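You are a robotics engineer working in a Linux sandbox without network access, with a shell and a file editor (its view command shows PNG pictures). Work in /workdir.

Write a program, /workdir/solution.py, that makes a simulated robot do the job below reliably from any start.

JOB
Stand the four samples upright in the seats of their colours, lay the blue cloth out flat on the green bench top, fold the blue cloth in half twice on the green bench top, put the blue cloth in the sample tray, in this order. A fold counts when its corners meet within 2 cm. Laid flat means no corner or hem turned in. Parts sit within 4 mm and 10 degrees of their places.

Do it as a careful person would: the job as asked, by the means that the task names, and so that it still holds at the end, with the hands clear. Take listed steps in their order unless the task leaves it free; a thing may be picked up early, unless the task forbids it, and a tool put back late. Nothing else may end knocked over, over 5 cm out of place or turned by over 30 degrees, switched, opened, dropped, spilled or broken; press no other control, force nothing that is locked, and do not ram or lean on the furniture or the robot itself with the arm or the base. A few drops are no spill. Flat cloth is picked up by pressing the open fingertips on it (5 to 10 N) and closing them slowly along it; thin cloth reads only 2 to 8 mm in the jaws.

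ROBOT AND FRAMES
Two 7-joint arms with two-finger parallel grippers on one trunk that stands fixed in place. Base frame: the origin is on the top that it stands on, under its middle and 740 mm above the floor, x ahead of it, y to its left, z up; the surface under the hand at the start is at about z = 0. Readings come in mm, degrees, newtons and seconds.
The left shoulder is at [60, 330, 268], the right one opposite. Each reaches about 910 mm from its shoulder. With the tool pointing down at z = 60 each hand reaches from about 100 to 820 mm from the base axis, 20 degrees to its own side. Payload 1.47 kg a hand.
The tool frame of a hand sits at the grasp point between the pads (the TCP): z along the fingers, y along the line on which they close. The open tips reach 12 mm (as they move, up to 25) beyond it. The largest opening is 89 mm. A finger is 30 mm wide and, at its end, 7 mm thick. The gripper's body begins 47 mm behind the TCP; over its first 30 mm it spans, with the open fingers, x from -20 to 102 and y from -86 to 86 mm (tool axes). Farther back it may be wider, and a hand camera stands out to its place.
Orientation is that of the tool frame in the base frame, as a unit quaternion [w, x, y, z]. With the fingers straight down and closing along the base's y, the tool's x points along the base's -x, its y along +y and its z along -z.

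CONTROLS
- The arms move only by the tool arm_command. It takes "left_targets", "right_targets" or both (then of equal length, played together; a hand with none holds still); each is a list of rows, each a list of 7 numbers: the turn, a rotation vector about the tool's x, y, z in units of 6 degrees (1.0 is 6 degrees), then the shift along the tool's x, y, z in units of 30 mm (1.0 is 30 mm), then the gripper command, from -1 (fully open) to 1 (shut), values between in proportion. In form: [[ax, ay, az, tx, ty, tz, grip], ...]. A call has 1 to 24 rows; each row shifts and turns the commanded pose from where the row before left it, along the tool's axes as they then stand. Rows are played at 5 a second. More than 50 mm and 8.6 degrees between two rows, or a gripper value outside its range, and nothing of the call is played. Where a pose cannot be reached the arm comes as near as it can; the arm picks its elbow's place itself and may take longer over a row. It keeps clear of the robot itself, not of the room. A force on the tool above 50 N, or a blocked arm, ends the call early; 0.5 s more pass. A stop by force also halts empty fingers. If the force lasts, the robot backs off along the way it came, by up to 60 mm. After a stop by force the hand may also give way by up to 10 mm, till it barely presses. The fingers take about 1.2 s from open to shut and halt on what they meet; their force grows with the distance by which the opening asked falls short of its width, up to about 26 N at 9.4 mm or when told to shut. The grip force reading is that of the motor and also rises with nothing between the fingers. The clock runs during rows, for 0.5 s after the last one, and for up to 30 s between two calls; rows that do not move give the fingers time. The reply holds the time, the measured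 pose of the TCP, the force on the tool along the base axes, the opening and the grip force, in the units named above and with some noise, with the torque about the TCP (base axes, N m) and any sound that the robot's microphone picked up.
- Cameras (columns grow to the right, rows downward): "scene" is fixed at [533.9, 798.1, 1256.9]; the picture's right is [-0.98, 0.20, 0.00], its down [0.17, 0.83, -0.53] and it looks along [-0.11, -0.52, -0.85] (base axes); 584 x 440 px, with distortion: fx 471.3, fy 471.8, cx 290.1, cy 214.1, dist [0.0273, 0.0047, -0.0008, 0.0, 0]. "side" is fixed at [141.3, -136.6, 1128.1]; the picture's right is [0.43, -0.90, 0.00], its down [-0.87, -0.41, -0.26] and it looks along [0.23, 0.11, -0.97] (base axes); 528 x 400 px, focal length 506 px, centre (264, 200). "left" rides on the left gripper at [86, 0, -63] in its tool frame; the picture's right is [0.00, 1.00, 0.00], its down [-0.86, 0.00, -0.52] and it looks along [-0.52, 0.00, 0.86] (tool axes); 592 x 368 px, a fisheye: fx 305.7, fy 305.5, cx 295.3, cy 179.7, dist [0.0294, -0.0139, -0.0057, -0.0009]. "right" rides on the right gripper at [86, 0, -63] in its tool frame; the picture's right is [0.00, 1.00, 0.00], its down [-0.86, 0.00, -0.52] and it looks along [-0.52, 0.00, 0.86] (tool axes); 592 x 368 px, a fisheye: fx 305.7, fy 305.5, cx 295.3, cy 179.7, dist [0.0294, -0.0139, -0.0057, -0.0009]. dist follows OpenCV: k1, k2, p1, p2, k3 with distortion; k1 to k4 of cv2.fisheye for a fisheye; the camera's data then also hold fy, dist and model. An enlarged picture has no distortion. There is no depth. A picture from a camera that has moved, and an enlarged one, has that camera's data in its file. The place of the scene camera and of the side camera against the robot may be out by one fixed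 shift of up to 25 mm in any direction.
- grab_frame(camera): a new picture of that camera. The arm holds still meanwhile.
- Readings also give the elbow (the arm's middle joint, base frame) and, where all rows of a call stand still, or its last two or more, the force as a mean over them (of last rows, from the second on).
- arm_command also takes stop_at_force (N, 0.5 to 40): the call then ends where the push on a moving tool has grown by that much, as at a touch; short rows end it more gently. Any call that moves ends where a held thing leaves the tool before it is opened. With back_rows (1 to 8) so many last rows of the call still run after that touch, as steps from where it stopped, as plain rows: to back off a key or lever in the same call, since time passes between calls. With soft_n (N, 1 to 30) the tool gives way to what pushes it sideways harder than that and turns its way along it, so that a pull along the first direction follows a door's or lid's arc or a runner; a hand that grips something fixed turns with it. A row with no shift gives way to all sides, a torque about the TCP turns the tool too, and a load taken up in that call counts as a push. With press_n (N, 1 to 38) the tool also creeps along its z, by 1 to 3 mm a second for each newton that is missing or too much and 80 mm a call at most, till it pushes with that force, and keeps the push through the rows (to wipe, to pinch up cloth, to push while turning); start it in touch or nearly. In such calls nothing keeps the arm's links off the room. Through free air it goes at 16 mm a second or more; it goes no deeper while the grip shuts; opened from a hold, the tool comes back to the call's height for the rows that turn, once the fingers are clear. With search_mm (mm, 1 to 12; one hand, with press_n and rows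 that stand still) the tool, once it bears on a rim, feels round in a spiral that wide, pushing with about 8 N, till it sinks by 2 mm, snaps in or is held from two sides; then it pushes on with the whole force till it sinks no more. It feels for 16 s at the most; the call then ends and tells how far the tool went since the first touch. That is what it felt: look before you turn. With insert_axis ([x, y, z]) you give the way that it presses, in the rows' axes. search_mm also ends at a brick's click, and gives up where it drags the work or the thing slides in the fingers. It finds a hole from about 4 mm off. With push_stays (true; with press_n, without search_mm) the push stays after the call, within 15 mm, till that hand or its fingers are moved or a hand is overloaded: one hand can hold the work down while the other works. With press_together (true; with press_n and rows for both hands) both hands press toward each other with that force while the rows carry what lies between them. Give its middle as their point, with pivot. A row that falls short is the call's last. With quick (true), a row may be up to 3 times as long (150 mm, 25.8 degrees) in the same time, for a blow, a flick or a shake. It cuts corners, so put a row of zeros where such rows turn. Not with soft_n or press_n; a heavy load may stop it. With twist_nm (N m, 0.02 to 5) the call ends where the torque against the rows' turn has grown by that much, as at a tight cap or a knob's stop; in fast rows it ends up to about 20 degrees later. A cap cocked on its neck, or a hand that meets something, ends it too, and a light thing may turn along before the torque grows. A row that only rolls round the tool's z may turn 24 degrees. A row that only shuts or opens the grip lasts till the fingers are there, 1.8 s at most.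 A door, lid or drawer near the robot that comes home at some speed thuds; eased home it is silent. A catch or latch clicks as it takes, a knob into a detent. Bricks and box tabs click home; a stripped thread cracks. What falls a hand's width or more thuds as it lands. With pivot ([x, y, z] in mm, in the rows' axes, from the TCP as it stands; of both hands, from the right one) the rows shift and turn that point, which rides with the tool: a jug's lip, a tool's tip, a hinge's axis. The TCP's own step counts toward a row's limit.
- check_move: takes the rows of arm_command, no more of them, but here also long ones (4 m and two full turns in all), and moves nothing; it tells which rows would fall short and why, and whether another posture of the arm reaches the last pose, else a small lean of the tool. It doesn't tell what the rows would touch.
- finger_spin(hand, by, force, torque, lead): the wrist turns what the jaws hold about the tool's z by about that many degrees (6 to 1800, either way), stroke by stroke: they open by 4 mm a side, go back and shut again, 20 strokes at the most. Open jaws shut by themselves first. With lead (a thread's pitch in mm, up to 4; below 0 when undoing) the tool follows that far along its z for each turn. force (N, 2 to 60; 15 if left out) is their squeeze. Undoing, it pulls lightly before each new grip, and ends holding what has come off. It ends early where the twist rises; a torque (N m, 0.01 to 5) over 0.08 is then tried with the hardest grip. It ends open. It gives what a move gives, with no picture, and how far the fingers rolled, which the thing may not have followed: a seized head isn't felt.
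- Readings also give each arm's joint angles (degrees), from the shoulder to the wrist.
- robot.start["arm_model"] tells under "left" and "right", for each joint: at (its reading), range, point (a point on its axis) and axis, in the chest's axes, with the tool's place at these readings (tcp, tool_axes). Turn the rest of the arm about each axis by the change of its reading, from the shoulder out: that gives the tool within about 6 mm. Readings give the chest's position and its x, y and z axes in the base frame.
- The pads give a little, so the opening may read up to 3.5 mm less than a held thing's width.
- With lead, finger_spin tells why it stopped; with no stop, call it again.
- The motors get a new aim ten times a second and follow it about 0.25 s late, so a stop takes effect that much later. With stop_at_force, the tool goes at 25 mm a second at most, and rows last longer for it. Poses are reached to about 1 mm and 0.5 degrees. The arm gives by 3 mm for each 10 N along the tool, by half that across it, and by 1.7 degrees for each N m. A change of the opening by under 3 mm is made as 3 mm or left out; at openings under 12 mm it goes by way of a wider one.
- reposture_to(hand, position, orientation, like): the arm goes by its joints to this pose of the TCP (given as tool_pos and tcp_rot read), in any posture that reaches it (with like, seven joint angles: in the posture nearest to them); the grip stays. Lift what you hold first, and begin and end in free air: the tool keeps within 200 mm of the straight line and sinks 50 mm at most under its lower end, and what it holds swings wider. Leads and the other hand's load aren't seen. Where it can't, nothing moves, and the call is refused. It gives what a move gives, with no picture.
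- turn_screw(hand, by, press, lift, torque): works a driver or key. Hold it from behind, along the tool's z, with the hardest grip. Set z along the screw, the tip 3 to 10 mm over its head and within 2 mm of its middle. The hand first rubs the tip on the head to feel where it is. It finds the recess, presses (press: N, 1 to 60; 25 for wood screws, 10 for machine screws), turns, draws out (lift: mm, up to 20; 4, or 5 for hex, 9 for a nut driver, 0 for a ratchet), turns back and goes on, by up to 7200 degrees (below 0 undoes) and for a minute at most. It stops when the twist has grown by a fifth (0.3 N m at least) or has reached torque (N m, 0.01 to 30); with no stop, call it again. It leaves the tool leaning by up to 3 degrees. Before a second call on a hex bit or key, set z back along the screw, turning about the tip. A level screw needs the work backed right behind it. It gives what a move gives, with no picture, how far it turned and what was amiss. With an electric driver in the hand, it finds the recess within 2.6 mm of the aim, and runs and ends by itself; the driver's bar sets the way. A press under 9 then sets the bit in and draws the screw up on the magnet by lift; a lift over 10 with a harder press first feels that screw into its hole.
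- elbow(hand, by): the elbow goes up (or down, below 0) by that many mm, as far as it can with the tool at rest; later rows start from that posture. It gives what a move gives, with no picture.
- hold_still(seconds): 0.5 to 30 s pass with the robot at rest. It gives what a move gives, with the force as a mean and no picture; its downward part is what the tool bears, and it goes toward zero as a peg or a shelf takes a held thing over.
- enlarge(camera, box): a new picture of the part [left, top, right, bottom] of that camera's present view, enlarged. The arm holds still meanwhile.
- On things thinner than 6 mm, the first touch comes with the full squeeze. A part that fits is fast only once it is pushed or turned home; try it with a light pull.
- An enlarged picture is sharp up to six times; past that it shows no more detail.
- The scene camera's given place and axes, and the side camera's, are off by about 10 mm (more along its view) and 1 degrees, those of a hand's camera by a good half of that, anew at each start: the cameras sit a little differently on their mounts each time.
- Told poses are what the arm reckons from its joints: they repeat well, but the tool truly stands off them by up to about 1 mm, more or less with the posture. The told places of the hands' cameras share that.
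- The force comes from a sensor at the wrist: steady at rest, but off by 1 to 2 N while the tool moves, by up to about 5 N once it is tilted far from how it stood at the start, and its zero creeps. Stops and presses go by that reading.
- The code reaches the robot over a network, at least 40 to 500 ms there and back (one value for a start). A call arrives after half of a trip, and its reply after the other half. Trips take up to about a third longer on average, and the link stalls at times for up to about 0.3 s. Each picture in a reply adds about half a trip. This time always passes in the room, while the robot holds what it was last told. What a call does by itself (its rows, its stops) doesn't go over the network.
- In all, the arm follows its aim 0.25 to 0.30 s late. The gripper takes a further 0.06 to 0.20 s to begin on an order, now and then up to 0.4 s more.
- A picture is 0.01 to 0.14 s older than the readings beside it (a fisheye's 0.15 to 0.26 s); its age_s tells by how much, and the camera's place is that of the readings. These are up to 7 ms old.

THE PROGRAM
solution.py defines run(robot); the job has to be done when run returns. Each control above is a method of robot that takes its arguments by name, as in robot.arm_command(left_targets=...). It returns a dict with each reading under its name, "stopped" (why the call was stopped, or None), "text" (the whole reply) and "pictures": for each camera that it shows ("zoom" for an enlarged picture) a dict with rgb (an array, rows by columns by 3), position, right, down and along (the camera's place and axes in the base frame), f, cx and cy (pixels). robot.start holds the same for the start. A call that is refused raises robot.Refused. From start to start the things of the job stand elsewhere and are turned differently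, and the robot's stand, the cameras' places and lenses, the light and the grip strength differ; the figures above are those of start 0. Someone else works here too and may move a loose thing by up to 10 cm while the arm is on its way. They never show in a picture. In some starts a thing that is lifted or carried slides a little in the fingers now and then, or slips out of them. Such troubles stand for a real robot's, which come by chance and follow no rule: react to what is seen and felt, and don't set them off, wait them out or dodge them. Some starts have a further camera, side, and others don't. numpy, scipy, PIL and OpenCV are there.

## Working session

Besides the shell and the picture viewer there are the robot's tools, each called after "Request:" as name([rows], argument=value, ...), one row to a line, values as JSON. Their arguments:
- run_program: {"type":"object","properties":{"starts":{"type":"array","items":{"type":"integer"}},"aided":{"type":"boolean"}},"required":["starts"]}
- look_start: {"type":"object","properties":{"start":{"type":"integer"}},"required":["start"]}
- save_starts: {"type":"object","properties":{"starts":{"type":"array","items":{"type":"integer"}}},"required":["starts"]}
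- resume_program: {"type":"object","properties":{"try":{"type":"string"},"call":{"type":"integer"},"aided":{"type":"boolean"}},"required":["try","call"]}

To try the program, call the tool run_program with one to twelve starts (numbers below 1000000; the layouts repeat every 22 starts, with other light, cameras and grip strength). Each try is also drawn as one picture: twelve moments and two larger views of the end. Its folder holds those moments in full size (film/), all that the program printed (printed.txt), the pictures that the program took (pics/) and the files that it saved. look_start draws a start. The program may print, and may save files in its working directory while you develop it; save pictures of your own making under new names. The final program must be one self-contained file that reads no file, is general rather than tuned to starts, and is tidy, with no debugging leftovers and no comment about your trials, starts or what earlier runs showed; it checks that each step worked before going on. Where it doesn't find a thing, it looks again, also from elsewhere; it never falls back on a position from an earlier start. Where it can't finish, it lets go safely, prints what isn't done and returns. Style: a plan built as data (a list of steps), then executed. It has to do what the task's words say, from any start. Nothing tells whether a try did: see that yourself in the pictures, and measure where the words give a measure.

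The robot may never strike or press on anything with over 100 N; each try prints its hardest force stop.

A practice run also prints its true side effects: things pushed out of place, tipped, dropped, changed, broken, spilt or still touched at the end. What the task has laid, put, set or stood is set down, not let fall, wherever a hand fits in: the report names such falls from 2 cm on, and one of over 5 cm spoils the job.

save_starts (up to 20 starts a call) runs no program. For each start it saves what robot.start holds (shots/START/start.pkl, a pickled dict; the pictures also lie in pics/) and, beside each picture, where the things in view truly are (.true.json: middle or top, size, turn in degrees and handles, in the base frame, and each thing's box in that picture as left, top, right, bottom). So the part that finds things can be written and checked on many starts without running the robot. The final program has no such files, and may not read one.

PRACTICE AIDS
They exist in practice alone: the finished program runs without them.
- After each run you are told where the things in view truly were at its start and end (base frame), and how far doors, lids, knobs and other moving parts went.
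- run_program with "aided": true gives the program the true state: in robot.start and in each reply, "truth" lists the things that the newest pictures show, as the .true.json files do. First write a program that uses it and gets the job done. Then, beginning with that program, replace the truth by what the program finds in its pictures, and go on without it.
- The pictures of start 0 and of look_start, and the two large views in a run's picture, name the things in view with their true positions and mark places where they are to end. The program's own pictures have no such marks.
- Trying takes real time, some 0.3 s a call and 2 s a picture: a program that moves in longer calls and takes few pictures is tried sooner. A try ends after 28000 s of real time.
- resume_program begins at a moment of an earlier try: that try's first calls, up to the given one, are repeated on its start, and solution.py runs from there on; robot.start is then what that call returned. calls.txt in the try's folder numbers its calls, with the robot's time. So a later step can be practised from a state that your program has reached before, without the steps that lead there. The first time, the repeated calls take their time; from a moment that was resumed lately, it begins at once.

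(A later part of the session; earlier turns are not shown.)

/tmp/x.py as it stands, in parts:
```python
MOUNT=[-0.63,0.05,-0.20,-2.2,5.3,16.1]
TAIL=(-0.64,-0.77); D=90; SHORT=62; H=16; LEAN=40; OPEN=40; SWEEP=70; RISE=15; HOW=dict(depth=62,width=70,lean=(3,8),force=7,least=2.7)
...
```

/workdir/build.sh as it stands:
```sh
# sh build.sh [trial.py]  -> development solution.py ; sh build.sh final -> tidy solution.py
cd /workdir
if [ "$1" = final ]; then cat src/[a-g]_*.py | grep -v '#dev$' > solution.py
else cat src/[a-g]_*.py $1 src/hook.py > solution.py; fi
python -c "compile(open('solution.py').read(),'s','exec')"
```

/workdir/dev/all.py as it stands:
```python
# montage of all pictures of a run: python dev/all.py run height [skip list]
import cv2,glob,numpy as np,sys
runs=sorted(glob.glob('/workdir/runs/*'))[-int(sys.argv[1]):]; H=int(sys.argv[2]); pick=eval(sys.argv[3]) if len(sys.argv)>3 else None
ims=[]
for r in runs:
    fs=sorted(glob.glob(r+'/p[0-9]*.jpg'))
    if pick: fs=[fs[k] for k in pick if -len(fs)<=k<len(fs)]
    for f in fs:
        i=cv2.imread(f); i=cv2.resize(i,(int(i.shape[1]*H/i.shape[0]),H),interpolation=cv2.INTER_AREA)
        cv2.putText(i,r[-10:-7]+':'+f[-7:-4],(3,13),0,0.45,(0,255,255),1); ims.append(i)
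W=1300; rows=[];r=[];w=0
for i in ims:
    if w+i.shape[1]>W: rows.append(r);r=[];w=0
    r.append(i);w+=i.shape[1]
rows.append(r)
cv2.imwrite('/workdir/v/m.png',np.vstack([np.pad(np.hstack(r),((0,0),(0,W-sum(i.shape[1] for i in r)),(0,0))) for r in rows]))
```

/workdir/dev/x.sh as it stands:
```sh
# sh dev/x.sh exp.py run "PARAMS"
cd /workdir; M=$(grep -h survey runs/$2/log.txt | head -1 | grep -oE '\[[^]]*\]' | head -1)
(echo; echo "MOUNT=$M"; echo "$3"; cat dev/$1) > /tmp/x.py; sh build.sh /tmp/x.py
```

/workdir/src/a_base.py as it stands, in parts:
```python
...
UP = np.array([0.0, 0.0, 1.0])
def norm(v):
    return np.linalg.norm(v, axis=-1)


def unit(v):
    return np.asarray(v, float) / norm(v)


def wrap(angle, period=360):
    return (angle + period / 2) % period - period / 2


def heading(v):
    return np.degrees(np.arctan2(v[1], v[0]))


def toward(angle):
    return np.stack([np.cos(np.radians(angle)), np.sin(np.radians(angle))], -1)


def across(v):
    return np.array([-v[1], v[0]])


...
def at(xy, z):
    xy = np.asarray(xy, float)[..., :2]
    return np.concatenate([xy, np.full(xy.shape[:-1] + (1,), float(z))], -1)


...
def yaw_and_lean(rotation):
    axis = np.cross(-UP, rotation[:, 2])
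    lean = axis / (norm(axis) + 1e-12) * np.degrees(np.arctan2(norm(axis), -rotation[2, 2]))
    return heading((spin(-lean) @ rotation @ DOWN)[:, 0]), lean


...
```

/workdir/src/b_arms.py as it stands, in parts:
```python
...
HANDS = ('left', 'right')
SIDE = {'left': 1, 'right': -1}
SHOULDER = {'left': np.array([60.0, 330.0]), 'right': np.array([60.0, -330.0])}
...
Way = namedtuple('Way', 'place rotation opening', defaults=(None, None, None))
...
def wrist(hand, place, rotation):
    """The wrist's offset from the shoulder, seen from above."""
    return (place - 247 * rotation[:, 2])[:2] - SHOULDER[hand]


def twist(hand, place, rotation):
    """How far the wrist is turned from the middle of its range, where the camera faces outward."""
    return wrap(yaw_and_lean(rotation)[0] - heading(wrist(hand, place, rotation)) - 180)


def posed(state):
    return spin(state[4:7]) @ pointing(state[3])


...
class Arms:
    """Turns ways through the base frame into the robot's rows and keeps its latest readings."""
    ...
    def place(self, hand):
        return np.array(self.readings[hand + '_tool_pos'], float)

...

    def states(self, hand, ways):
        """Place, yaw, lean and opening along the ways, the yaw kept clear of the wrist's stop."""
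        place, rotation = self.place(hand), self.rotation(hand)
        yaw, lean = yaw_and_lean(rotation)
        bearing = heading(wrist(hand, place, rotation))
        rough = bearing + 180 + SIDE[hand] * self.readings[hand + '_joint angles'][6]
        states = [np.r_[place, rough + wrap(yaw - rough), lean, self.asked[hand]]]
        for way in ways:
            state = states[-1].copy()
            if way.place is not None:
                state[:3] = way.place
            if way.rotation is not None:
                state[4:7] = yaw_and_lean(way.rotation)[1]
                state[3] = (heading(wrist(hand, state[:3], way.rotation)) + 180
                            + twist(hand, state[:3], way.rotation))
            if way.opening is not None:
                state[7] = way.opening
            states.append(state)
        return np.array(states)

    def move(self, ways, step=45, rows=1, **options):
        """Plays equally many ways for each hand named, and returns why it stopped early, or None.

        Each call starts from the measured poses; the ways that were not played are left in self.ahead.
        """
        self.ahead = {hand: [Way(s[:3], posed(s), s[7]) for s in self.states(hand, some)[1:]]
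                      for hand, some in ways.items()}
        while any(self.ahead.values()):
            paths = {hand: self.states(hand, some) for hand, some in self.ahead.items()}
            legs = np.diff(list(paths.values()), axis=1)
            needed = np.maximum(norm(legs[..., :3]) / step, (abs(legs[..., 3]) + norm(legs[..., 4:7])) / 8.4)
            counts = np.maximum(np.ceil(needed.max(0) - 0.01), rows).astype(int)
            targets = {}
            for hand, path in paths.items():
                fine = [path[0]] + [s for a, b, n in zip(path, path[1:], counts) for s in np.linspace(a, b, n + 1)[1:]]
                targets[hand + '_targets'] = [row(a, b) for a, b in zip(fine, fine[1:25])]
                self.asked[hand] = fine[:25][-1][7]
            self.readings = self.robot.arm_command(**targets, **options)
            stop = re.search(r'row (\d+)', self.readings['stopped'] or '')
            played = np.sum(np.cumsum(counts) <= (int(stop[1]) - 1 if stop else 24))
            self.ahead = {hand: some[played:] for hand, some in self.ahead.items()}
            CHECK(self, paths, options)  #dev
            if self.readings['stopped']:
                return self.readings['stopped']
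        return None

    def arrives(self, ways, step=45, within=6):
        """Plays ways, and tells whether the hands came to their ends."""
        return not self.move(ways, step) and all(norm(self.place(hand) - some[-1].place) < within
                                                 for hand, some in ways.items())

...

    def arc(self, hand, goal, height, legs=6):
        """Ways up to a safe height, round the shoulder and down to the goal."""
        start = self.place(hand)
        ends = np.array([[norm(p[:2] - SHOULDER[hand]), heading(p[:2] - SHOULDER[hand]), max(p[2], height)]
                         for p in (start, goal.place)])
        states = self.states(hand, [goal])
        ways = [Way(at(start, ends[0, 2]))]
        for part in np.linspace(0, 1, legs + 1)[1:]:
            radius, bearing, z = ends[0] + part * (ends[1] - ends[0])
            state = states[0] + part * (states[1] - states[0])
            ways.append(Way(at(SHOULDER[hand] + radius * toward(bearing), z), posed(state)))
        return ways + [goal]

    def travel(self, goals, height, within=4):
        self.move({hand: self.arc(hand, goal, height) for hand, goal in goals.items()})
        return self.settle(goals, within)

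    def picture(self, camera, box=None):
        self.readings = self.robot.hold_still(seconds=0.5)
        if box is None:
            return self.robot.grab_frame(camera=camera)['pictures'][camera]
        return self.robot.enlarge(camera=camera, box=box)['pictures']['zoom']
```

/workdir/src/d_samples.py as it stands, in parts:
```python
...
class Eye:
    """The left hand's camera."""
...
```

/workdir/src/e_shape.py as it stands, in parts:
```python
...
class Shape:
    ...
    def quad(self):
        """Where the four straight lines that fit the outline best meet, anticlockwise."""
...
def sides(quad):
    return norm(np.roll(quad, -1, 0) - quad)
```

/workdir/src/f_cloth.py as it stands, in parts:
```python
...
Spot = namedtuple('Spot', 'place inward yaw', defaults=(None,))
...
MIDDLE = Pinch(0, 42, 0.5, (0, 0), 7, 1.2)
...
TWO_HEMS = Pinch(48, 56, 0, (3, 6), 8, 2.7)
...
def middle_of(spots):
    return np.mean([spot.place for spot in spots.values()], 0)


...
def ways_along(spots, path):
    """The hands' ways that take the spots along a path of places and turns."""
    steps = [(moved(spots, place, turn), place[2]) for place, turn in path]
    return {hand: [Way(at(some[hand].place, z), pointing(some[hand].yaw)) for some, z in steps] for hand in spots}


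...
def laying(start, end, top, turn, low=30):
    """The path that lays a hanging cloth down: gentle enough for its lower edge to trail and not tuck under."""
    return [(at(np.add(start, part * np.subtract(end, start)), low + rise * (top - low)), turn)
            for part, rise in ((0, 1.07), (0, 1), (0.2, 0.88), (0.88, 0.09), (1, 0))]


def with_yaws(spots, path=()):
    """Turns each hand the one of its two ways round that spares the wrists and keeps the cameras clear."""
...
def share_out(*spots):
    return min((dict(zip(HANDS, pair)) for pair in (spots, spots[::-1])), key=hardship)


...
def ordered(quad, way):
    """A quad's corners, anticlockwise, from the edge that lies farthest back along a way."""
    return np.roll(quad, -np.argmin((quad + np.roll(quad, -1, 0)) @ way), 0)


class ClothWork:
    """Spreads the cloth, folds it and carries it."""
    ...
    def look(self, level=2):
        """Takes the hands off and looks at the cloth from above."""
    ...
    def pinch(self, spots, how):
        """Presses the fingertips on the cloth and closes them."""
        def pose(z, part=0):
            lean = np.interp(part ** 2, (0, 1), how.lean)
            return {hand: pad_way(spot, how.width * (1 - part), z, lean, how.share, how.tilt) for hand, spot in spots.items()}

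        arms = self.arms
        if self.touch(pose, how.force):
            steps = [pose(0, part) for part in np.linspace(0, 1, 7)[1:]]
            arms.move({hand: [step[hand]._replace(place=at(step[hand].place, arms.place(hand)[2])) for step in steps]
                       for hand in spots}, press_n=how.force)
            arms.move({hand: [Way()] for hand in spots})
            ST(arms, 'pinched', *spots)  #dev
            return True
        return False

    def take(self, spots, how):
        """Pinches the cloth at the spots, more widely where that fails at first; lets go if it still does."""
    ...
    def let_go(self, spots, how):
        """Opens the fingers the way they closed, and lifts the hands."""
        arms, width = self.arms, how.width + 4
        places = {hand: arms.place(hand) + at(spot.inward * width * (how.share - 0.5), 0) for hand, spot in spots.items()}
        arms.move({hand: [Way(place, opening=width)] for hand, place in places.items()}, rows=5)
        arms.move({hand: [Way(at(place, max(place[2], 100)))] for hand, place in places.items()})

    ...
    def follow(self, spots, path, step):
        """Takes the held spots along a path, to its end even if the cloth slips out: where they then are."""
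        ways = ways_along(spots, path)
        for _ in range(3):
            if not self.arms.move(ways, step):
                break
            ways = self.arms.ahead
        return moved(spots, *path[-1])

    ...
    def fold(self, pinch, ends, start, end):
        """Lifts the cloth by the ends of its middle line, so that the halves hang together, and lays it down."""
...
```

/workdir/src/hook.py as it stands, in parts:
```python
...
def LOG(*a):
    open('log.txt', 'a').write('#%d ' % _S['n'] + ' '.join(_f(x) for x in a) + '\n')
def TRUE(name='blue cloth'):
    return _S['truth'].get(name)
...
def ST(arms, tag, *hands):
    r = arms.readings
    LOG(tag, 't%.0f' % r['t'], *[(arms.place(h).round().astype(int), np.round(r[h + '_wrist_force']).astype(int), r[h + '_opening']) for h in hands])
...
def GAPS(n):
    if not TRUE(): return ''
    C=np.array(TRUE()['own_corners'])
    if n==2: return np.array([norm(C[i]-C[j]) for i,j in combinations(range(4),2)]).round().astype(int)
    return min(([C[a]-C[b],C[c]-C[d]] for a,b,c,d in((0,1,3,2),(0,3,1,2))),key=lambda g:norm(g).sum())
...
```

Request:
resume_program(try="059_start3", call=134, aided=true)

```text
start 3: the program ran to its end; ended at 321 s after 24 calls; force stops 0; side effects: none; picture: runs/066_start3/film.png
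truly, at the start (base frame, mm): green handle middle [58.0, 554.0, 30.0], turned -161.0 degrees; red runner middle [31.0, 646.0, 20.0], turned -161.0 degrees; brass ferrule middle [114.0, 680.0, 27.0], turned -161.0 degrees; black end cap middle [141.0, 589.0, 16.0], turned -161.0 degrees; blue cloth middle [171.0, -41.0, 23.0], its own corners [[192.0, -47.0, 9.0], [187.0, -146.0, 29.0], [211.0, -95.0, 53.0], [71.0, 73.0, 2.0]], 23% lying open; green bench top top [295.0, 245.0, 0.0], turned -90.0 degrees; sample tray top [95.0, 599.0, 4.0], turned -161.0 degrees; sample tray middle [85.0, 627.0, 14.0], turned -161.0 degrees
truly, at the end (base frame, mm): green handle middle [58.0, 554.0, 30.0], turned -161.0 degrees; red runner middle [31.0, 646.0, 20.0], turned -161.0 degrees; brass ferrule middle [114.0, 680.0, 27.0], turned -161.0 degrees; black end cap middle [141.0, 589.0, 16.0], turned -161.0 degrees; blue cloth middle [360.0, -60.0, 4.0], its own corners [[235.0, -79.0, 4.0], [282.0, -87.0, 42.0], [298.0, -124.0, 19.0], [243.0, -76.0, 4.0]], 26% lying open; green bench top top [295.0, 245.0, 0.0], turned -90.0 degrees; sample tray top [95.0, 599.0, 4.0], turned -161.0 degrees
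```

```bash
cd /workdir && cat $(ls -d runs/* | tail -1)/log.txt | cut -c1-250; python dev/all.py 1 300 "[2,3,5]"
```

```text
#5 look 0.52 (((235,-80,7),(479,-279,1),(482,-279,1),(243,-77,6)),0.51,14.0)
#10 pinched t297 ([492,-176,26],[-1,0,8],3.6)
#11 None
#11 landed t302 ([327,-42,30],[0,0,-3],3.2)
#11 landed [[1,0,6],[-73,22,44],[-86,7,15],[-2,7,5]]
#14 opened [[1,0,5],[-48,18,43],[-76,2,12],[-2,7,5]]
#17 swept [[2,-1,4],[-39,23,42],[-75,5,19],[-2,7,4]]
#18 lifted [[2,-1,4],[-39,23,42],[-75,5,19],[-2,7,4]]
#24 look 0.26 (((235,-79,4),(282,-87,42),(298,-124,19),(243,-76,4)),0.26,42.0)
#24 FOLD [158,200,157,193] [61,79,9,46,56,75]
#24 END real 80
```

View /workdir/v/m.png

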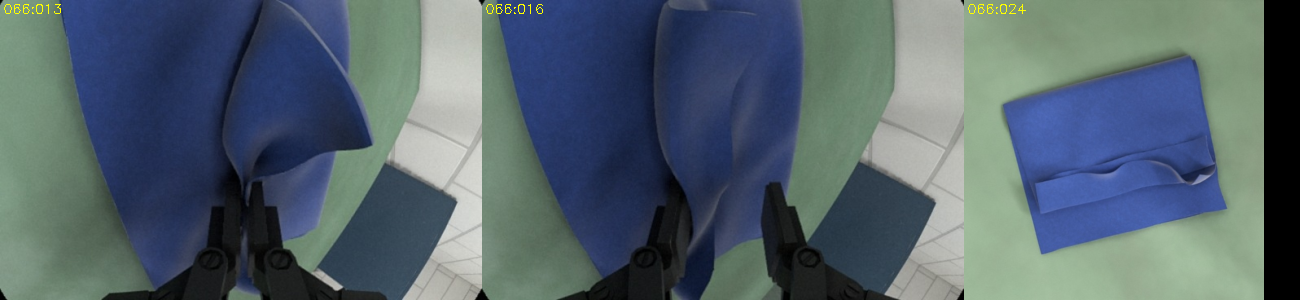

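```bash
cd /workdir && sed -n '/def fold/,$p' dev/f_cloth_old.txt; grep -lE "FOLD|fold" runs/*/log.txt | tr '\n' ' '; for r in runs/01[0-9]* runs/02[0-9]*; do grep -hiE "fold" $r/log.txt 2>/dev/null | cut -c1-200 | sed "s|^|${r#runs/} |"; done | head -30
```

```text
    def fold(self, number):
        """Carries one edge over on to the opposite one: whether the cloth then has the right size."""
        fold, arms = FOLDS[number], self.arms
        first, second, *opposite = ordered(self.shape.quad(), fold.way)
        along, far_along = unit(second - first), unit(opposite[0] - opposite[1])
        half = norm(second - first) / 2 - 15
        spots = share_out(*(Spot((first + second) / 2 + side * half * along + fold.pinch.depth * across(along),
                                 across(along)) for side in (-1, 1)))
        ends = {hand: np.mean(opposite, 0) - fold.short * across(far_along)
                + np.sign((spot.place - (first + second) / 2) @ along) * half * far_along for hand, spot in spots.items()}
        spots = with_yaws(spots, {hand: [end] for hand, end in ends.items()})
        if not self.take(spots, fold.pinch):
            return False
        CS('taken')  #dev
        radius = np.mean([norm(ends[hand] - spot.place) for hand, spot in spots.items()]) / 2
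        path = [*((part, 26 + rise * radius) for part, rise in FOLD_ARC), (1, fold.height)]
        held = self.follow({hand: [Way(at(spot.place + part * (ends[hand] - spot.place), z), pointing(spot.yaw))
                                   for part, z in path] for hand, spot in spots.items()}, 20)
        ST(arms, 'folded', *HANDS); CS('landed')  #dev
        inward = -across(far_along)
        self.let_go({hand: inward for hand in HANDS}, fold.opening)
        CS('released')  #dev
        if held:
            self.stroke({hand: Spot(ends[hand] + fold.pin * inward, inward, spots[hand].yaw) for hand in HANDS}, fold.stroke)
        shape = self.look()
        quad = ordered(shape.quad(), (0, 1))
        LOG('FOLD', number, sides(quad), shape.shortfall(quad), GAPS(number))  #dev
        return held and max(abs(sides(quad) - fold.size * 2)) < 14

    def carry(self, tray):
        """Hangs the folded cloth from its four corners and lays it on the tray's floor."""
        arms = self.arms
        first, corner, *_ = ordered(self.shape.quad(), (-1, 0))
        along = unit(corner - first)
        spot = Spot(corner - 25 * along + FOUR_HEMS.depth * across(along), across(along))
        middle = self.shape.quad().mean(0)

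        def placing(yaw):
            turn = yaw + 90 - heading(spot.inward)
            return tray.origin + turned(spot.place - middle, turn), toward(yaw + 90), turn

        def awkward(yaw):
            end, back, _ = placing(yaw)
            return reach_lack('left', end) + reach_lack('left', end + 150 * back) / 2 + 10 * (yaw != tray.yaw)

        end, back, turn = placing(min((tray.yaw, tray.yaw + 180), key=awkward))
        swing = heading(end - SHOULDER['left']) - heading(spot.place - SHOULDER['left'])
        turn = swing + wrap(turn - swing)
        spot = with_yaws({'left': spot}, {'left': [end, end + 150 * back]}, turn)['left']
        if not self.take({'left': spot}, FOUR_HEMS):
            return False
        self.follow({'left': [Way(at(spot.place + 52 * spot.inward, 130), pointing(spot.yaw)),
                              Way(at(spot.place + 138 * spot.inward, 240)), Way(at(spot.place + 138 * spot.inward, 290))]}, 20)
        ST(arms, 'hangs', 'left')  #dev
        self.follow({'left': arms.arc('left', Way(at(end + 160 * back, 290), pointing(spot.yaw + turn)), 290)}, 25)
        held = self.follow({'left': [Way(at(end + run * back, FLOOR + z))
                                     for run, z in ((160, 225), (138, 172), (43, 86), (0, 34))]}, 15)
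        ST(arms, 'in tray', 'left')  #dev
        self.let_go({'left': back}, FOUR_HEMS.width - 2)
        return held
runs/042_start3/log.txt runs/042_start4/log.txt runs/043_start3/log.txt runs/048_start3/log.txt runs/049_start3/log.txt runs/050_start3/log.txt runs/051_start3/log.txt runs/053_start3/log.txt runs/055_start3/log.txt runs/059_start3/log.txt runs/060_start3/log.txt runs/061_start3/log.txt runs/062_start3/log.txt runs/063_start3/log.txt runs/065_start3/log.txt runs/066_start3/log.txt 
```

```bash
cd /workdir && cat > dev/e38.py <<'E'
ARC = ((0.1, 0.25), (0.3, 0.7), (0.5, 0.97), (0.62, 0.94), (0.74, 0.84), (0.85, 0.66), (0.94, 0.4), (0.985, 0.18),(1,0))
def trial(robot):
    arms = Arms(robot); eye = Eye(arms); cw=ClothWork(arms,eye)
    eye.mount=np.array(MOUNT); cw.tail=np.array(TAIL)
    s=cw.look()
    q = ordered(s.quad(), -cw.tail)     # q0,q1 open edge; q1,q2 side at the right
    inw=unit(q[0]-q[1]); side=unit(q[2]-q[1]); how=TWO_HEMS._replace(**HOW)
    spot=Spot(q[1]+D*side+how.depth*inw,inw); L=313-how.depth
    start,end=np.array(START,float),np.array(END,float); way=unit(end-start); turn=wrap(heading(way)-heading(inw))
    path=[(at(spot.place+p*L*inw,26+r*L),0) for p,r in ((0.15,0.3),(0.4,0.65),(0.7,0.93),(0.9,1.1))]+laying(start,end,L+26,turn,32)
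    spots=with_yaws({'right':spot},path)
    def REL(tag):
        C=np.array(TRUE()['own_corners']); LOG(tag,np.c_[(C[:,:2]-end)@np.array([way,across(way)]).T,C[:,2]].round().astype(int))
    if cw.take(spots,how):
        spots=cw.follow(spots,path[:5],25); ST(arms,'hangs','right'); REL('hangs'); arms.picture('left')
        path2=[(p,0) for p,t in path[5:]]
        spots=cw.follow(spots,path2,22); ST(arms,'trailed','right'); REL('trailed'); arms.picture('left')
        back=L-how.depth-SHORT; R=back/2
        spots=cw.follow(spots,[(at(end-p*back*way,32+r*R+p*H),0) for p,r in ARC],20); ST(arms,'landed','right'); REL('landed'); arms.picture('right')
        cw.let_go(spots,how._replace(width=OPEN)); REL('free')
    s=cw.look(); q=s.quad(); LOG('FOLD',sides(q),GAPS(2))
E
sh dev/x.sh e38.py 042_start3 "TAIL=(-0.64,-0.77); D=95; SHORT=5; H=4; OPEN=62; START=(520,-190); END=(270,20); HOW=dict(depth=62,width=70,lean=(3,8),force=7,least=2.7)"
```

```text
(no output)
```

Request:
resume_program(try="059_start3", call=134, aided=true)

```text
start 3: the program ran to its end; ended at 329 s after 28 calls; force stops 0; side effects: none; picture: runs/067_start3/film.png
truly, at the start (base frame, mm): green handle middle [58.0, 554.0, 30.0], turned -161.0 degrees; red runner middle [31.0, 646.0, 20.0], turned -161.0 degrees; brass ferrule middle [114.0, 680.0, 27.0], turned -161.0 degrees; black end cap middle [141.0, 589.0, 16.0], turned -161.0 degrees; blue cloth middle [171.0, -41.0, 23.0], its own corners [[192.0, -47.0, 9.0], [187.0, -146.0, 29.0], [211.0, -95.0, 53.0], [71.0, 73.0, 2.0]], 23% lying open; green bench top top [295.0, 245.0, 0.0], turned -90.0 degrees; sample tray top [95.0, 599.0, 4.0], turned -161.0 degrees; sample tray middle [85.0, 627.0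, 14.0], turned -161.0 degrees
truly, at the end (base frame, mm): green handle middle [58.0, 554.0, 30.0], turned -161.0 degrees; red runner middle [31.0, 646.0, 20.0], turned -161.0 degrees; brass ferrule middle [114.0, 680.0, 27.0], turned -161.0 degrees; black end cap middle [141.0, 589.0, 16.0], turned -161.0 degrees; blue cloth middle [397.0, -88.0, 5.0], its own corners [[399.0, -218.0, 1.0], [390.0, -176.0, 10.0], [389.0, -161.0, 3.0], [409.0, -215.0, 1.0]], 29% lying open; green bench top top [295.0, 245.0, 0.0], turned -90.0 degrees; sample tray top [95.0, 599.0, 4.0], turned -161.0 degrees
```

```bash
cd /workdir && cat $(ls -d runs/* | tail -1)/log.txt | cut -c1-250; python dev/all.py 1 300 "[2,3,4,6]"
```

```text
#5 look 0.52 (((235,-80,7),(479,-279,1),(482,-279,1),(243,-77,6)),0.51,14.0)
#10 pinched t297 ([496,-173,29],[-1,-3,14],7.6)
#12 hangs t304 ([520,-190,294],[0,0,-1],3.6)
#12 hangs [[-333,98,2],[-369,65,260],[-368,58,244],[-332,86,3]]
#15 trailed t310 ([270,21,36],[1,-2,5],4.0)
#15 trailed [[-255,100,1],[-34,72,7],[-37,76,3],[-260,91,1]]
#18 landed t316 ([410,-100,32],[-1,0,0],3.6)
#18 landed [[-252,99,1],[-219,69,6],[-208,63,3],[-258,91,1]]
#22 free [[-252,99,1],[-218,73,10],[-208,62,3],[-258,91,1]]
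#28 look 0.29 (((399,-218,1),(390,-176,10),(389,-161,3),(409,-215,1)),0.29,27.0)
#28 FOLD [172,193,173,199] [44,58,10,17,44,58]
#28 END real 120
```

View /workdir/v/m.png

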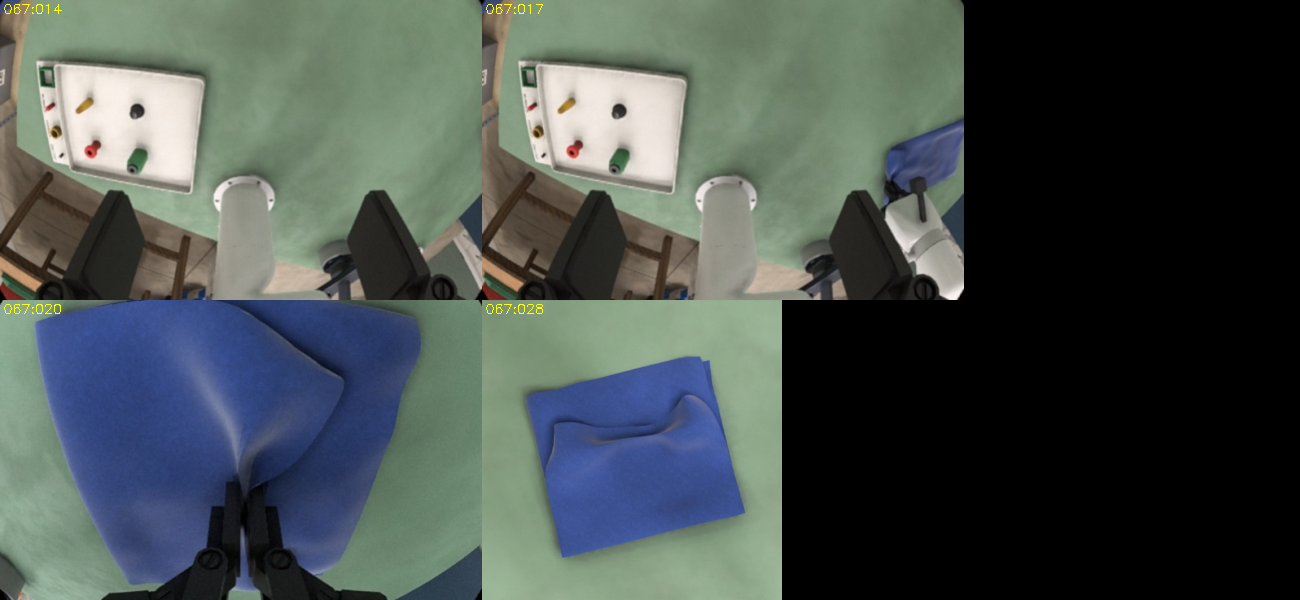

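```bash
cd /workdir && for r in 042_start3 042_start4 043_start3 048_start3 049_start3 050_start3 051_start3 053_start3 054_start3 055_start3 056_start3 059_start3 060_start3 061_start3 063_start3; do echo == $r; grep -E "pinched|laid t|FOLD|^#[0-9]+ fold" runs/$r/log.txt | tail -8 | cut -c1-170; done
```

```text
== 042_start3
#111 pinched t238 ([247,134,26],[-1,0,5],2.0) ([239,-142,26],[-1,1,5],2.3)
#114 laid t248 ([202,120,30],[0,0,0],2.0) ([202,-157,30],[0,0,-1],2.3)
#126 pinched t270 ([209,121,26],[1,0,5],2.0) ([205,-157,26],[0,1,3],2.0)
#128 folded t276 ([523,109,33],[0,0,1],2.0) ([523,-169,32],[0,0,-1],2.0)
#140 FOLD 1 [196,316,197,313] [1.01,12.0,11.4,2.3] ([51.0,-11.0,5.0],[20.0,7.0,11.0])
#146 pinched t310 ([549,-145,26],[0,-1,8],4.0) ([385,-131,26],[0,-1,5],4.3)
#147 folded t315 ([571,86,29],[-2,1,2],3.2) ([406,91,33],[1,0,0],4.3)
#161 FOLD 2 [201,168,202,163] [2.4,8.6,10.8,15.4] [25,35,56,28,41,27]
== 042_start4
#114 pinched t277 ([242,130,26],[-1,0,4],2.1) ([247,-143,26],[0,1,4],2.4)
#117 laid t287 ([200,120,30],[0,0,0],2.1) ([200,-153,30],[0,0,0],2.4)
#139 pinched t334 ([206,123,26],[-1,0,4],2.1) ([202,-157,26],[1,0,5],2.1)
#141 folded t341 ([537,119,33],[0,0,0],2.1) ([534,-160,32],[0,0,0],2.1)
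#153 FOLD 1 [194,311,200,318] [1.50,2.7,0.83,4.1] ([3.0,-6.0,-11.0],[-7.0,-3.0,-2.0])
#159 pinched t379 ([549,-134,26],[-1,-2,8],3.1) ([386,-132,25],[1,0,3],3.1)
#160 folded t384 ([550,94,31],[-1,0,1],3.1) ([387,98,36],[0,0,6],3.1)
#174 FOLD 2 [200,163,193,159] [1.86,2.4,3.8,2.1] [22,17,8,7,22,18]
== 043_start3
#10 pinched t225 ([245,136,26],[0,0,2],2.0) ([239,-143,26],[-2,0,6],2.0)
#12 folded t232 ([570,122,33],[0,0,1],2.0) ([571,-157,33],[0,0,-1],2.0)
#26 FOLD 1 [192,310,205,314] [1.73,11.7,0.61,4.1] ([23.0,3.0,9.0],[-6.0,3.0,17.0])
#47 pinched t284 ([618,-171,56],[-7,-3,-1],0.00) ([395,-160,36],[0,0,-1],0.00)
== 048_start3
#5 fold {left:([404,129],[-1.00,0.03],-91.7) right:([396,-151],[-1.00,0.03],88.3)} -43.3
#11 pinched t232 ([404,129,26],[-1,0,8],2.0) ([396,-150,27],[-1,0,7],2.0)
#16 laid t255 ([552,-44,31],[0,0,0],0.00) ([355,-243,29],[-1,0,2],1.60)
#23 FOLD [206,6.5,298,211] [[154,-99.8],[296,-249],[301,-246],[302,51.7]] ([-24.0,-14.0,0.00],[47.0,-12.0,4.0])
#23 fold {left:([316,-110],[-0.56,0.83],-146) right:([248,-156],[-0.56,0.83],33.9)} 56.1
#36 FOLD [205,8.3,297,210] [[155,-99.5],[294,-249],[302,-245],[301,51.3]] [136,119,28,49,145,137]
== 049_start3
#5 fold {left:([404,129],[-1.00,0.03],-91.7) right:([396,-151],[-1.00,0.03],88.3)} -43.3
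#11 pinched t233 ([404,128,26],[-1,0,9],2.0) ([396,-151,26],[-1,0,7],7.9)
#16 laid t256 ([552,-44,31],[0,0,0],0.00) ([356,-243,32],[-1,0,2],1.60)
#23 FOLD [264,114,240,181] [[156,-134],[387,-263],[365,-151],[215,37.2]] ([-16.0,-31.0,0.00],[34.0,-38.0,7.0])
== 050_start3
#10 pinched t230 ([404,128,26],[0,0,7],2.0) ([396,-151,26],[-1,0,7],6.8)
#12 laid t240 ([246,-111,30],[1,0,0],2.0) ([461,-290,32],[0,1,1],2.0)
#19 FOLD [310,193,317,196] [[224,-112],[464,-309],[595,-167],[352,36.7]] ([-2.0,-3.0,0.00],[-38.0,-31.0,13.0])
#19 fold {left:([462,-73.5],[-0.77,0.64],230) right:([352,-204],[-0.77,0.64],50.1)} 39.9 ((95,134,120),(-153,-130,-116))
#24 pinched t263 ([463,-73,27],[0,1,8],2.0) ([353,-205,26],[1,-1,8],1.60)
#31 pinched t287 ([463,-73,27],[0,-1,8],8.8) ([352,-206,27],[1,0,7],0.00)
#38 pinched t301 ([351,-205,27],[0,0,8],11.5)
#47 FOLD [262,219,289,190] [[236,-114],[421,-299],[586,-155],[362,28.3]] [272,281,2,58,270,279]
== 051_start3
#10 pinched t233 ([410,126,26],[1,1,6],5.9) ([402,-149,26],[-1,-1,8],2.0)
#12 laid t241 ([223,-120,33],[2,0,5],2.0) ([432,-295,30],[-1,1,-1],2.0)
#20 FOLD [318,200,315,186] [[195,-107],[432,-319],[560,-165],[316,33.6]] ([6.0,12.0,-1.00],[-5.0,-3.0,-1.00])
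#20 fold {left:([433,-74.3],[-0.77,0.64],230) right:([324,-204],[-0.77,0.64],50.0)} 40.0 ((97,135,120),(-156,-130,-116))
#25 pinched t272 ([434,-73,27],[0,1,5],2.0) ([321,-205,27],[-2,1,1],2.9)
#32 pinched t288 ([434,-73,28],[-2,2,11],11.5) ([323,-205,27],[1,0,2],2.9)
#39 pinched t308 ([434,-73,28],[-1,0,8],11.2) ([324,-204,28],[0,0,9],6.5)
#48 FOLD [241,199,269,190] [[220,-133],[398,-296],[542,-159],[338,16.7]] [266,257,12,13,260,251]
== 053_start3
#5 fold {left:([407,127],[-1.00,0.03],88.3) right:([398,-149],[-1.00,0.03],268)} 51.7 ((-61,0,27),(60,118,132))
#10 pinched t226 ([406,126,26],[-2,0,6],2.0) ([400,-149,26],[1,-1,6],2.0)
#12 laid t235 ([222,-119,30],[0,0,0],2.0) ([432,-296,30],[0,0,-1],2.0)
#20 FOLD [314,197,322,197] [[195,-117],[436,-318],[567,-170],[320,35.9]] ([-9.0,5.0,0.00],[-19.0,-2.0,1.00])
#20 fold {left:([434,-78.7],[-0.77,0.63],231) right:([324,-213],[-0.77,0.63],50.6)} 39.4 ((98,134,120),(-153,-130,-116))
#25 pinched t262 ([436,-80,27],[1,0,8],2.0) ([324,-212,26],[-2,-2,16],2.9)
#27 laid t270 ([540,68,30],[0,-1,1],2.0) ([541,-107,31],[-1,2,2],3.2)
#36 FOLD [170,195,151,207] [[376,-129],[546,-118],[554,77.2],[402,75.9]] [63,75,68,81,80,7]
== 054_start3
#11 pinched t277 ([367,1,27],[-1,0,19],8.5)
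#30 pinched t314 ([319,-24,27],[2,0,8],2.0)
#49 pinched t355 ([400,61,27],[0,0,12],6.5)
#68 pinched t396 ([359,24,27],[-1,0,12],3.2)
#87 pinched t436 ([307,-17,26],[-3,-1,18],3.6)
#106 pinched t472 ([387,88,27],[0,2,10],2.0)
#125 pinched t510 ([362,40,27],[2,0,17],2.0)
#144 pinched t570 ([304,8,-13],[-5,-2,36],74.3)
== 055_start3
#5 fold {left:([434,-79.2],[-0.77,0.64],231) right:([324,-213],[-0.77,0.64],50.5)} 39.5 ((98,134,121),(-153,-130,-117))
#10 pinched t268 ([435,-79,27],[-1,0,10],11.2) ([323,-214,26],[-2,-2,14],2.9)
#17 pinched t283 ([435,-80,27],[1,0,9],11.5)
#24 pinched t302 ([435,-79,27],[-2,1,13],3.2)
#26 laid t310 ([519,67,31],[0,0,2],3.2) ([520,-106,30],[-1,0,2],2.9)
#35 FOLD [181,191,150,226] [[348,-105],[528,-120],[556,69.5],[412,112]] [31,24,17,7,35,28]
== 056_start3
#10 pinched t272 ([436,-77,27],[-1,1,10],12.4) ([323,-209,26],[-3,-2,23],2.9)
#21 pinched t292 ([420,-64,28],[-1,0,11],8.8) ([306,-195,26],[0,-1,11],2.9)
#32 pinched t318 ([451,-91,27],[-1,-1,12],4.3) ([337,-222,27],[0,0,7],3.6)
#48 pinched t348 ([428,-77,27],[-2,2,12],12.4) ([303,-190,27],[-2,0,13],7.6)
#59 pinched t370 ([412,-60,27],[0,-1,8],3.6) ([286,-174,26],[0,-2,15],4.9)
#70 pinched t390 ([445,-95,27],[0,-1,7],8.5) ([318,-208,26],[-9,-5,44],2.9)
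#86 pinched t428 ([423,-70,27],[0,1,10],3.2) ([291,-184,26],[-5,-4,28],4.0)
#97 pinched t453 ([410,-56,27],[-1,1,11],4.3) ([276,-170,26],[1,-1,1],3.6)
== 059_start3
#5 fold {left:([411,132],[-1.00,0.04],87.5) right:([399,-155],[-1.00,0.04],268)} 52.4 211 ((-63,32,7),(60,138,121))
#10 pinched t256 ([411,132,26],[0,-1,6],2.0) ([398,-154,26],[-1,0,6],2.0)
#12 laid t266 ([363,50,30],[0,0,0],2.0) ([583,-135,32],[0,0,-1],2.0)
#21 FOLD [316,198,317,194] [[237,-79.4],[478,-284],[605,-133],[361,70.0]] ([-8.0,-3.0,1.00],[-3.0,0.00,0.00])
#21 fold {left:([472,-40.2],[-0.78,0.63],231) right:([367,-171],[-0.78,0.63],51.2)} 38.8 163 ((93,135,121),(-156,-130,-117))
#26 pinched t294 ([473,-40,26],[-1,0,11],3.2) ([367,-172,27],[0,1,10],12.1)
#28 laid t302 ([520,65,32],[0,0,0],3.2) ([520,-104,32],[0,0,-1],12.1)
#37 FOLD [201,198,146,202] [[340,-93.4],[539,-123],[552,75.5],[408,96.9]] [30,22,46,34,69,39]
== 060_start3
#5 fold {left:([466,-35.5],[-0.78,0.63],231) right:([361,-166],[-0.78,0.63],51.2)} 38.8 163 ((93,135,121),(-157,-130,-117))
#10 pinched t300 ([466,-36,27],[-2,0,12],12.4) ([360,-167,27],[0,0,11],12.1)
#12 laid t307 ([520,65,32],[0,-1,0],12.1) ([520,-104,34],[-1,0,2],4.9)
#21 FOLD [210,140,199,167] [[374,74.3],[406,-133],[546,-121],[541,77.6]] [31,34,19,18,19,31]
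== 061_start3
#11 pinched t300 ([404,-109,27],[-1,2,12],11.5)
#15 laid t309 ([520,-20,32],[0,0,0],11.5)
#22 FOLD [257,200,230,195] [[253,-56.1],[476,-185],[566,-6.8],[365,104]] [25,123,139,148,120,255]
== 063_start3
#10 pinched t297 ([503,-185,26],[2,-1,7],2.3)
#17 pinched t308 ([499,-182,26],[3,-4,8],10.4)
#34 FOLD [275,192,261,196] [[237,-80.1],[449,-254],[562,-98.1],[362,70.0]] [124,298,9,187,117,294]
```

```bash
cd /workdir && cat > dev/e39.py <<'E'
ARC = ((0.1, 0.25), (0.3, 0.7), (0.5, 0.97), (0.62, 0.94), (0.74, 0.84), (0.85, 0.66), (0.94, 0.4), (0.985, 0.18),(1,0))
def trial(robot):
    arms = Arms(robot); eye = Eye(arms); cw=ClothWork(arms,eye)
    eye.mount=np.array(MOUNT); cw.tail=np.array(TAIL)
    s=cw.look()
    q = ordered(s.quad(), (1,-1))     # q0,q1 the near side edge
    along=unit(q[1]-q[0]); inw=across(along); how=TWO_HEMS._replace(**HOW); mid=(q[0]+q[1])/2; far=(q[2]+q[3])/2
    spots=share_out(*(Spot(mid+k*HALF*along+how.depth*inw,inw) for k in(-1,1)))
    start=middle_of(spots); end=far-SHORT*inw; R=norm(end-start)/2; turn=wrap(heading(q[2]-q[3])-heading(along))
    path=[(at(start+p*(end-start),26+r*R+H*p),turn*p) for p,r in ARC]
    spots=with_yaws(spots,path)
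    def REL(tag):
        C=np.array(TRUE()['own_corners']); LOG(tag,np.c_[(C[:,:2]-far)@np.array([inw,along]).T,C[:,2]].round().astype(int))
    if cw.take(spots,how):
        spots=cw.follow(spots,path,20); ST(arms,'landed',*HANDS); REL('landed'); arms.picture('right')
        arms.move({h:[Way(arms.place(h)+at(inw*OPEN/2,0),opening=OPEN)] for h in HANDS},rows=6); REL('opened'); arms.picture('right')
        if SWEEP: arms.move({h:[Way(arms.place(h)+at(inw*SWEEP,RISE))] for h in HANDS},step=6); REL('swept')
        arms.move({h:[Way(arms.place(h)+70*UP)] for h in HANDS},step=15); REL('lifted')
    s=cw.look(); q=s.quad(); LOG('FOLD',sides(q),GAPS(2))
E
sh dev/x.sh e39.py 042_start3 "TAIL=(-0.64,-0.77); HALF=81; SHORT=62; H=10; OPEN=70; SWEEP=45; RISE=0; HOW=dict(depth=62,width=70,lean=(3,8),force=7,least=2.7)"
```

```text
(no output)
```

Request:
resume_program(try="059_start3", call=134, aided=true)

```text
start 3: the program ran to its end; ended at 350 s after 35 calls; force stops 0; side effects: none; picture: runs/068_start3/film.png
truly, at the start (base frame, mm): green handle middle [58.0, 554.0, 30.0], turned -161.0 degrees; red runner middle [31.0, 646.0, 20.0], turned -161.0 degrees; brass ferrule middle [114.0, 680.0, 27.0], turned -161.0 degrees; black end cap middle [141.0, 589.0, 16.0], turned -161.0 degrees; blue cloth middle [171.0, -41.0, 23.0], its own corners [[192.0, -47.0, 9.0], [187.0, -146.0, 29.0], [211.0, -95.0, 53.0], [71.0, 73.0, 2.0]], 23% lying open; green bench top top [295.0, 245.0, 0.0], turned -90.0 degrees; sample tray top [95.0, 599.0, 4.0], turned -161.0 degrees; sample tray middle [85.0, 627.0, 14.0], turned -161.0 degrees
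truly, at the end (base frame, mm): green handle middle [58.0, 554.0, 30.0], turned -161.0 degrees; red runner middle [31.0, 646.0, 20.0], turned -161.0 degrees; brass ferrule middle [114.0, 680.0, 27.0], turned -161.0 degrees; black end cap middle [141.0, 589.0, 16.0], turned -161.0 degrees; blue cloth middle [272.0, -130.0, 6.0], its own corners [[271.0, -26.0, 2.0], [156.0, -249.0, 1.0], [160.0, -259.0, 2.0], [270.0, -20.0, 1.0]], 40% lying open; green bench top top [295.0, 245.0, 0.0], turned -90.0 degrees; sample tray top [95.0, 599.0, 4.0], turned -161.0 degrees
```

```bash
cd /workdir && cat $(ls -d runs/* | tail -1)/log.txt | cut -c1-250; python dev/all.py 1 300 "[2,3,5]"
```

```text
#5 look 0.52 (((235,-80,7),(479,-279,1),(482,-279,1),(243,-77,6)),0.51,14.0)
#10   STOPPED stopped in row 15 (left hand): the held thing left the tool; the commanded pose is now the measured one
#11 pinched t303 ([379,34,26],[0,1,1],40.3) ([279,-90,26],[-1,1,3],39.6)
#17   STOPPED stopped in row 5 (left hand): the held thing left the tool; the commanded pose is now the measured one
#18 pinched t315 ([378,37,24],[0,0,0],56.3) ([273,-89,23],[-2,0,5],55.6)
#24   STOPPED stopped in row 17 (left hand): the held thing left the tool; the commanded pose is now the measured one
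#25 pinched t333 ([378,35,18],[-2,1,6],75.2) ([276,-87,15],[0,-2,7],75.6)
#27   STOPPED stopped in row 2 (right hand): the held thing left the tool; the commanded pose is now the measured one
#35 look 0.40 (((271,-26,2),(156,-249,1),(160,-259,2),(270,-20,1)),0.40,36.0)
#35 FOLD [198,278,186,252] [251,258,6,11,256,263]
#35 END real 136
```

View /workdir/v/m.png

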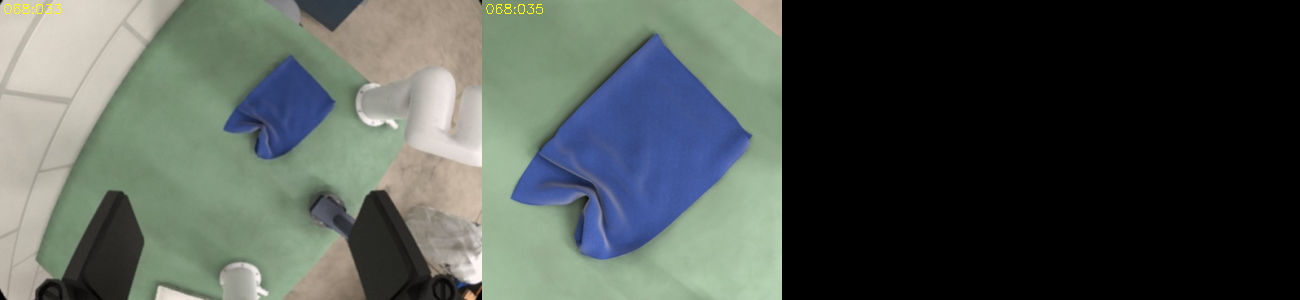

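```bash
cd /workdir && python - <<'E'
import re
p='src/b_arms.py'; s=open(p).read()
s=s.replace('''    def arrives(self,''','''    def finish(self, ways, **options):
        """Plays ways to their end even if something slips out of the fingers; returns any other stop."""
        for _ in range(4):
            stop = self.move(ways, **options)
            if 'left the tool' not in (stop or ''):
                break
            ways = self.ahead
        return stop

    def arrives(self,''')
open(p,'w').write(s)
p='src/f_cloth.py'; s=open(p).read()
s=s.replace('''            arms.move({hand: [step[hand]._replace(place=at(step[hand].place, arms.place(hand)[2])) for step in steps]
                       for hand in spots}, press_n=how.force)''','''            arms.finish({hand: [step[hand]._replace(place=at(step[hand].place, arms.place(hand)[2])) for step in steps]
                         for hand in spots}, press_n=how.force)''')
s=s.replace('''        arms.move({hand: [Way(place, opening=width)] for hand, place in places.items()}, rows=5)
        arms.move({hand: [Way(at(place, max(place[2], 100)))] for hand, place in places.items()})''','''        arms.finish({hand: [Way(place, opening=width)] for hand, place in places.items()}, rows=5)
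        arms.finish({hand: [Way(at(place, max(place[2], 100)))] for hand, place in places.items()})''')
s=s.replace('''        ways = ways_along(spots, path)
        for _ in range(3):
            if not self.arms.move(ways, step):
                break
            ways = self.arms.ahead
''','''        self.arms.finish(ways_along(spots, path), step=step)
''')
open(p,'w').write(s)
E
grep -n "left the tool" runs/068_start3/calls.txt | head -3 | cut -c1-400
sh dev/x.sh e39.py 042_start3 "TAIL=(-0.64,-0.77); HALF=81; SHORT=62; H=10; OPEN=70; SWEEP=45; RISE=0; HOW=dict(depth=62,width=70,lean=(3,8),force=7,least=2.7)"
```

```text
(no output)
```

Request:
resume_program(try="059_start3", call=134, aided=true)

```text
start 3: the program ran to its end; ended at 371 s after 38 calls; force stops 2, the hardest at 61 N; side effects: none; picture: runs/069_start3/film.png
truly, at the start (base frame, mm): green handle middle [58.0, 554.0, 30.0], turned -161.0 degrees; red runner middle [31.0, 646.0, 20.0], turned -161.0 degrees; brass ferrule middle [114.0, 680.0, 27.0], turned -161.0 degrees; black end cap middle [141.0, 589.0, 16.0], turned -161.0 degrees; blue cloth middle [171.0, -41.0, 23.0], its own corners [[192.0, -47.0, 9.0], [187.0, -146.0, 29.0], [211.0, -95.0, 53.0], [71.0, 73.0, 2.0]], 23% lying open; green bench top top [295.0, 245.0, 0.0], turned -90.0 degrees; sample tray top [95.0, 599.0, 4.0], turned -161.0 degrees; sample tray middle [85.0, 627.0, 14.0], turned -161.0 degrees
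truly, at the end (base frame, mm): green handle middle [58.0, 554.0, 30.0], turned -161.0 degrees; red runner middle [31.0, 646.0, 20.0], turned -161.0 degrees; brass ferrule middle [114.0, 680.0, 27.0], turned -161.0 degrees; black end cap middle [141.0, 589.0, 16.0], turned -161.0 degrees; blue cloth middle [298.0, -73.0, 13.0], its own corners [[196.0, -18.0, 18.0], [403.0, -144.0, 1.0], [419.0, -91.0, 1.0], [221.0, -17.0, 10.0]], 25% lying open; green bench top top [295.0, 245.0, 0.0], turned -90.0 degrees; sample tray top [95.0, 599.0, 4.0], turned -161.0 degrees
```

```bash
cd /workdir && cat $(ls -d runs/* | tail -1)/log.txt | cut -c1-250; python dev/all.py 1 300 "[2,3,5]"
```

```text
#5 look 0.52 (((235,-80,7),(479,-279,1),(482,-279,1),(243,-77,6)),0.51,14.0)
#10   STOPPED stopped in row 15 (left hand): the held thing left the tool; the commanded pose is now the measured one
#11   STOPPED stopped in row 15 (left hand): the force on the tool passed its limit at 61 N (the readings are from after the stop) (hand on the other arm); the commanded pose is now the measured one
#12 pinched t311 ([402,15,32],[0,0,0],38.0) ([267,-72,24],[0,0,3],36.7)
#20   TEXT right hand out of reach, approached as far as the arm can: row 19 (row 19: joint 7 at its end (1 is at the shoulder); short by 0.0 mm and 3.0 degrees)
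#21 pinched t341 ([380,29,25],[-4,3,9],1.30) ([280,-90,27],[-2,1,15],6.5)
#27   STOPPED stopped in row 6 (left hand): the force on the tool passed its limit at 50 N (the readings are from after the stop); the commanded pose is now the measured one
#28 pinched t352 ([394,22,26],[0,0,0],0.00)
#38 look 0.25 (((196,-18,18),(403,-144,1),(419,-91,1),(221,-17,10)),0.25,46.0)
#38 FOLD [237,136,178,185] [243,235,26,55,222,212]
#38 END real 205
```

View /workdir/v/m.png

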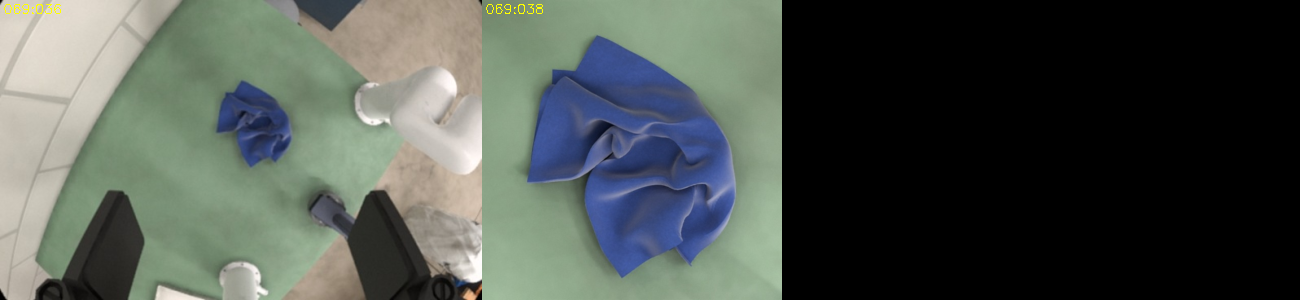

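```bash
cd /workdir && python - <<'E'
p='src/b_arms.py'; s=open(p).read()
a=s.index('    def states(self'); b=s.index('    def move(self')
s=s[:a]+'''    def states(self, hand, ways):
        """Place, yaw, lean and opening along the ways; from one to the next the hand turns the short way."""
        yaw, lean = yaw_and_lean(self.rotation(hand))
        states = [np.r_[self.place(hand), yaw, lean, self.asked[hand]]]
        for way in ways:
            state = states[-1].copy()
            if way.place is not None:
                state[:3] = way.place
            if way.rotation is not None:
                yaw, state[4:7] = yaw_and_lean(way.rotation)
                state[3] += wrap(yaw - state[3])
            if way.opening is not None:
                state[7] = way.opening
            states.append(state)
        return np.array(states)

'''+s[b:]
a=s.index('    def arc(self'); b=s.index('    def travel(self')
s=s[:a]+'''    def arc(self, hand, goal, height, legs=6):
        """Ways up to a safe height, round the shoulder and down to the goal, with the wrist clear of its stop."""
        start, rotation = self.place(hand), self.rotation(hand)
        ends = np.array([[norm(p[:2] - SHOULDER[hand]), heading(p[:2] - SHOULDER[hand]), max(p[2], height)]
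                         for p in (start, goal.place)])
        first, last = self.states(hand, [goal])
        turn = (heading(wrist(hand, *goal[:2])) + twist(hand, *goal[:2])
                - heading(wrist(hand, start, rotation)) - SIDE[hand] * self.readings[hand + '_joint angles'][6])
        last[3] = first[3] + turn + wrap(last[3] - first[3] - turn)
        ways = [Way(at(start, ends[0, 2]))]
        for part in np.linspace(0, 1, legs + 1)[1:]:
            radius, bearing, z = ends[0] + part * (ends[1] - ends[0])
            ways.append(Way(at(SHOULDER[hand] + radius * toward(bearing), z), posed(first + part * (last - first))))
        return ways + [goal]

'''+s[b:]
open(p,'w').write(s)
E
cat > dev/e40.py <<'E'
def trial(robot):
    arms = Arms(robot); eye = Eye(arms); cw=ClothWork(arms,eye)
    eye.mount=np.array(MOUNT); cw.tail=np.array(TAIL)
    s=cw.look()
    q = ordered(s.quad(), (1,0))
    cw.fold(MIDDLE,((q[0]+q[1])/2,(q[2]+q[3])/2),START,END)
    s=cw.look(); q=s.quad(); LOG('FOLD',sides(q),q,GAPS(1))
E
sh dev/x.sh e40.py 042_start3 "TAIL=(1,0); START=(380,-150); END=(400,50)"
```

```text
(no output)
```

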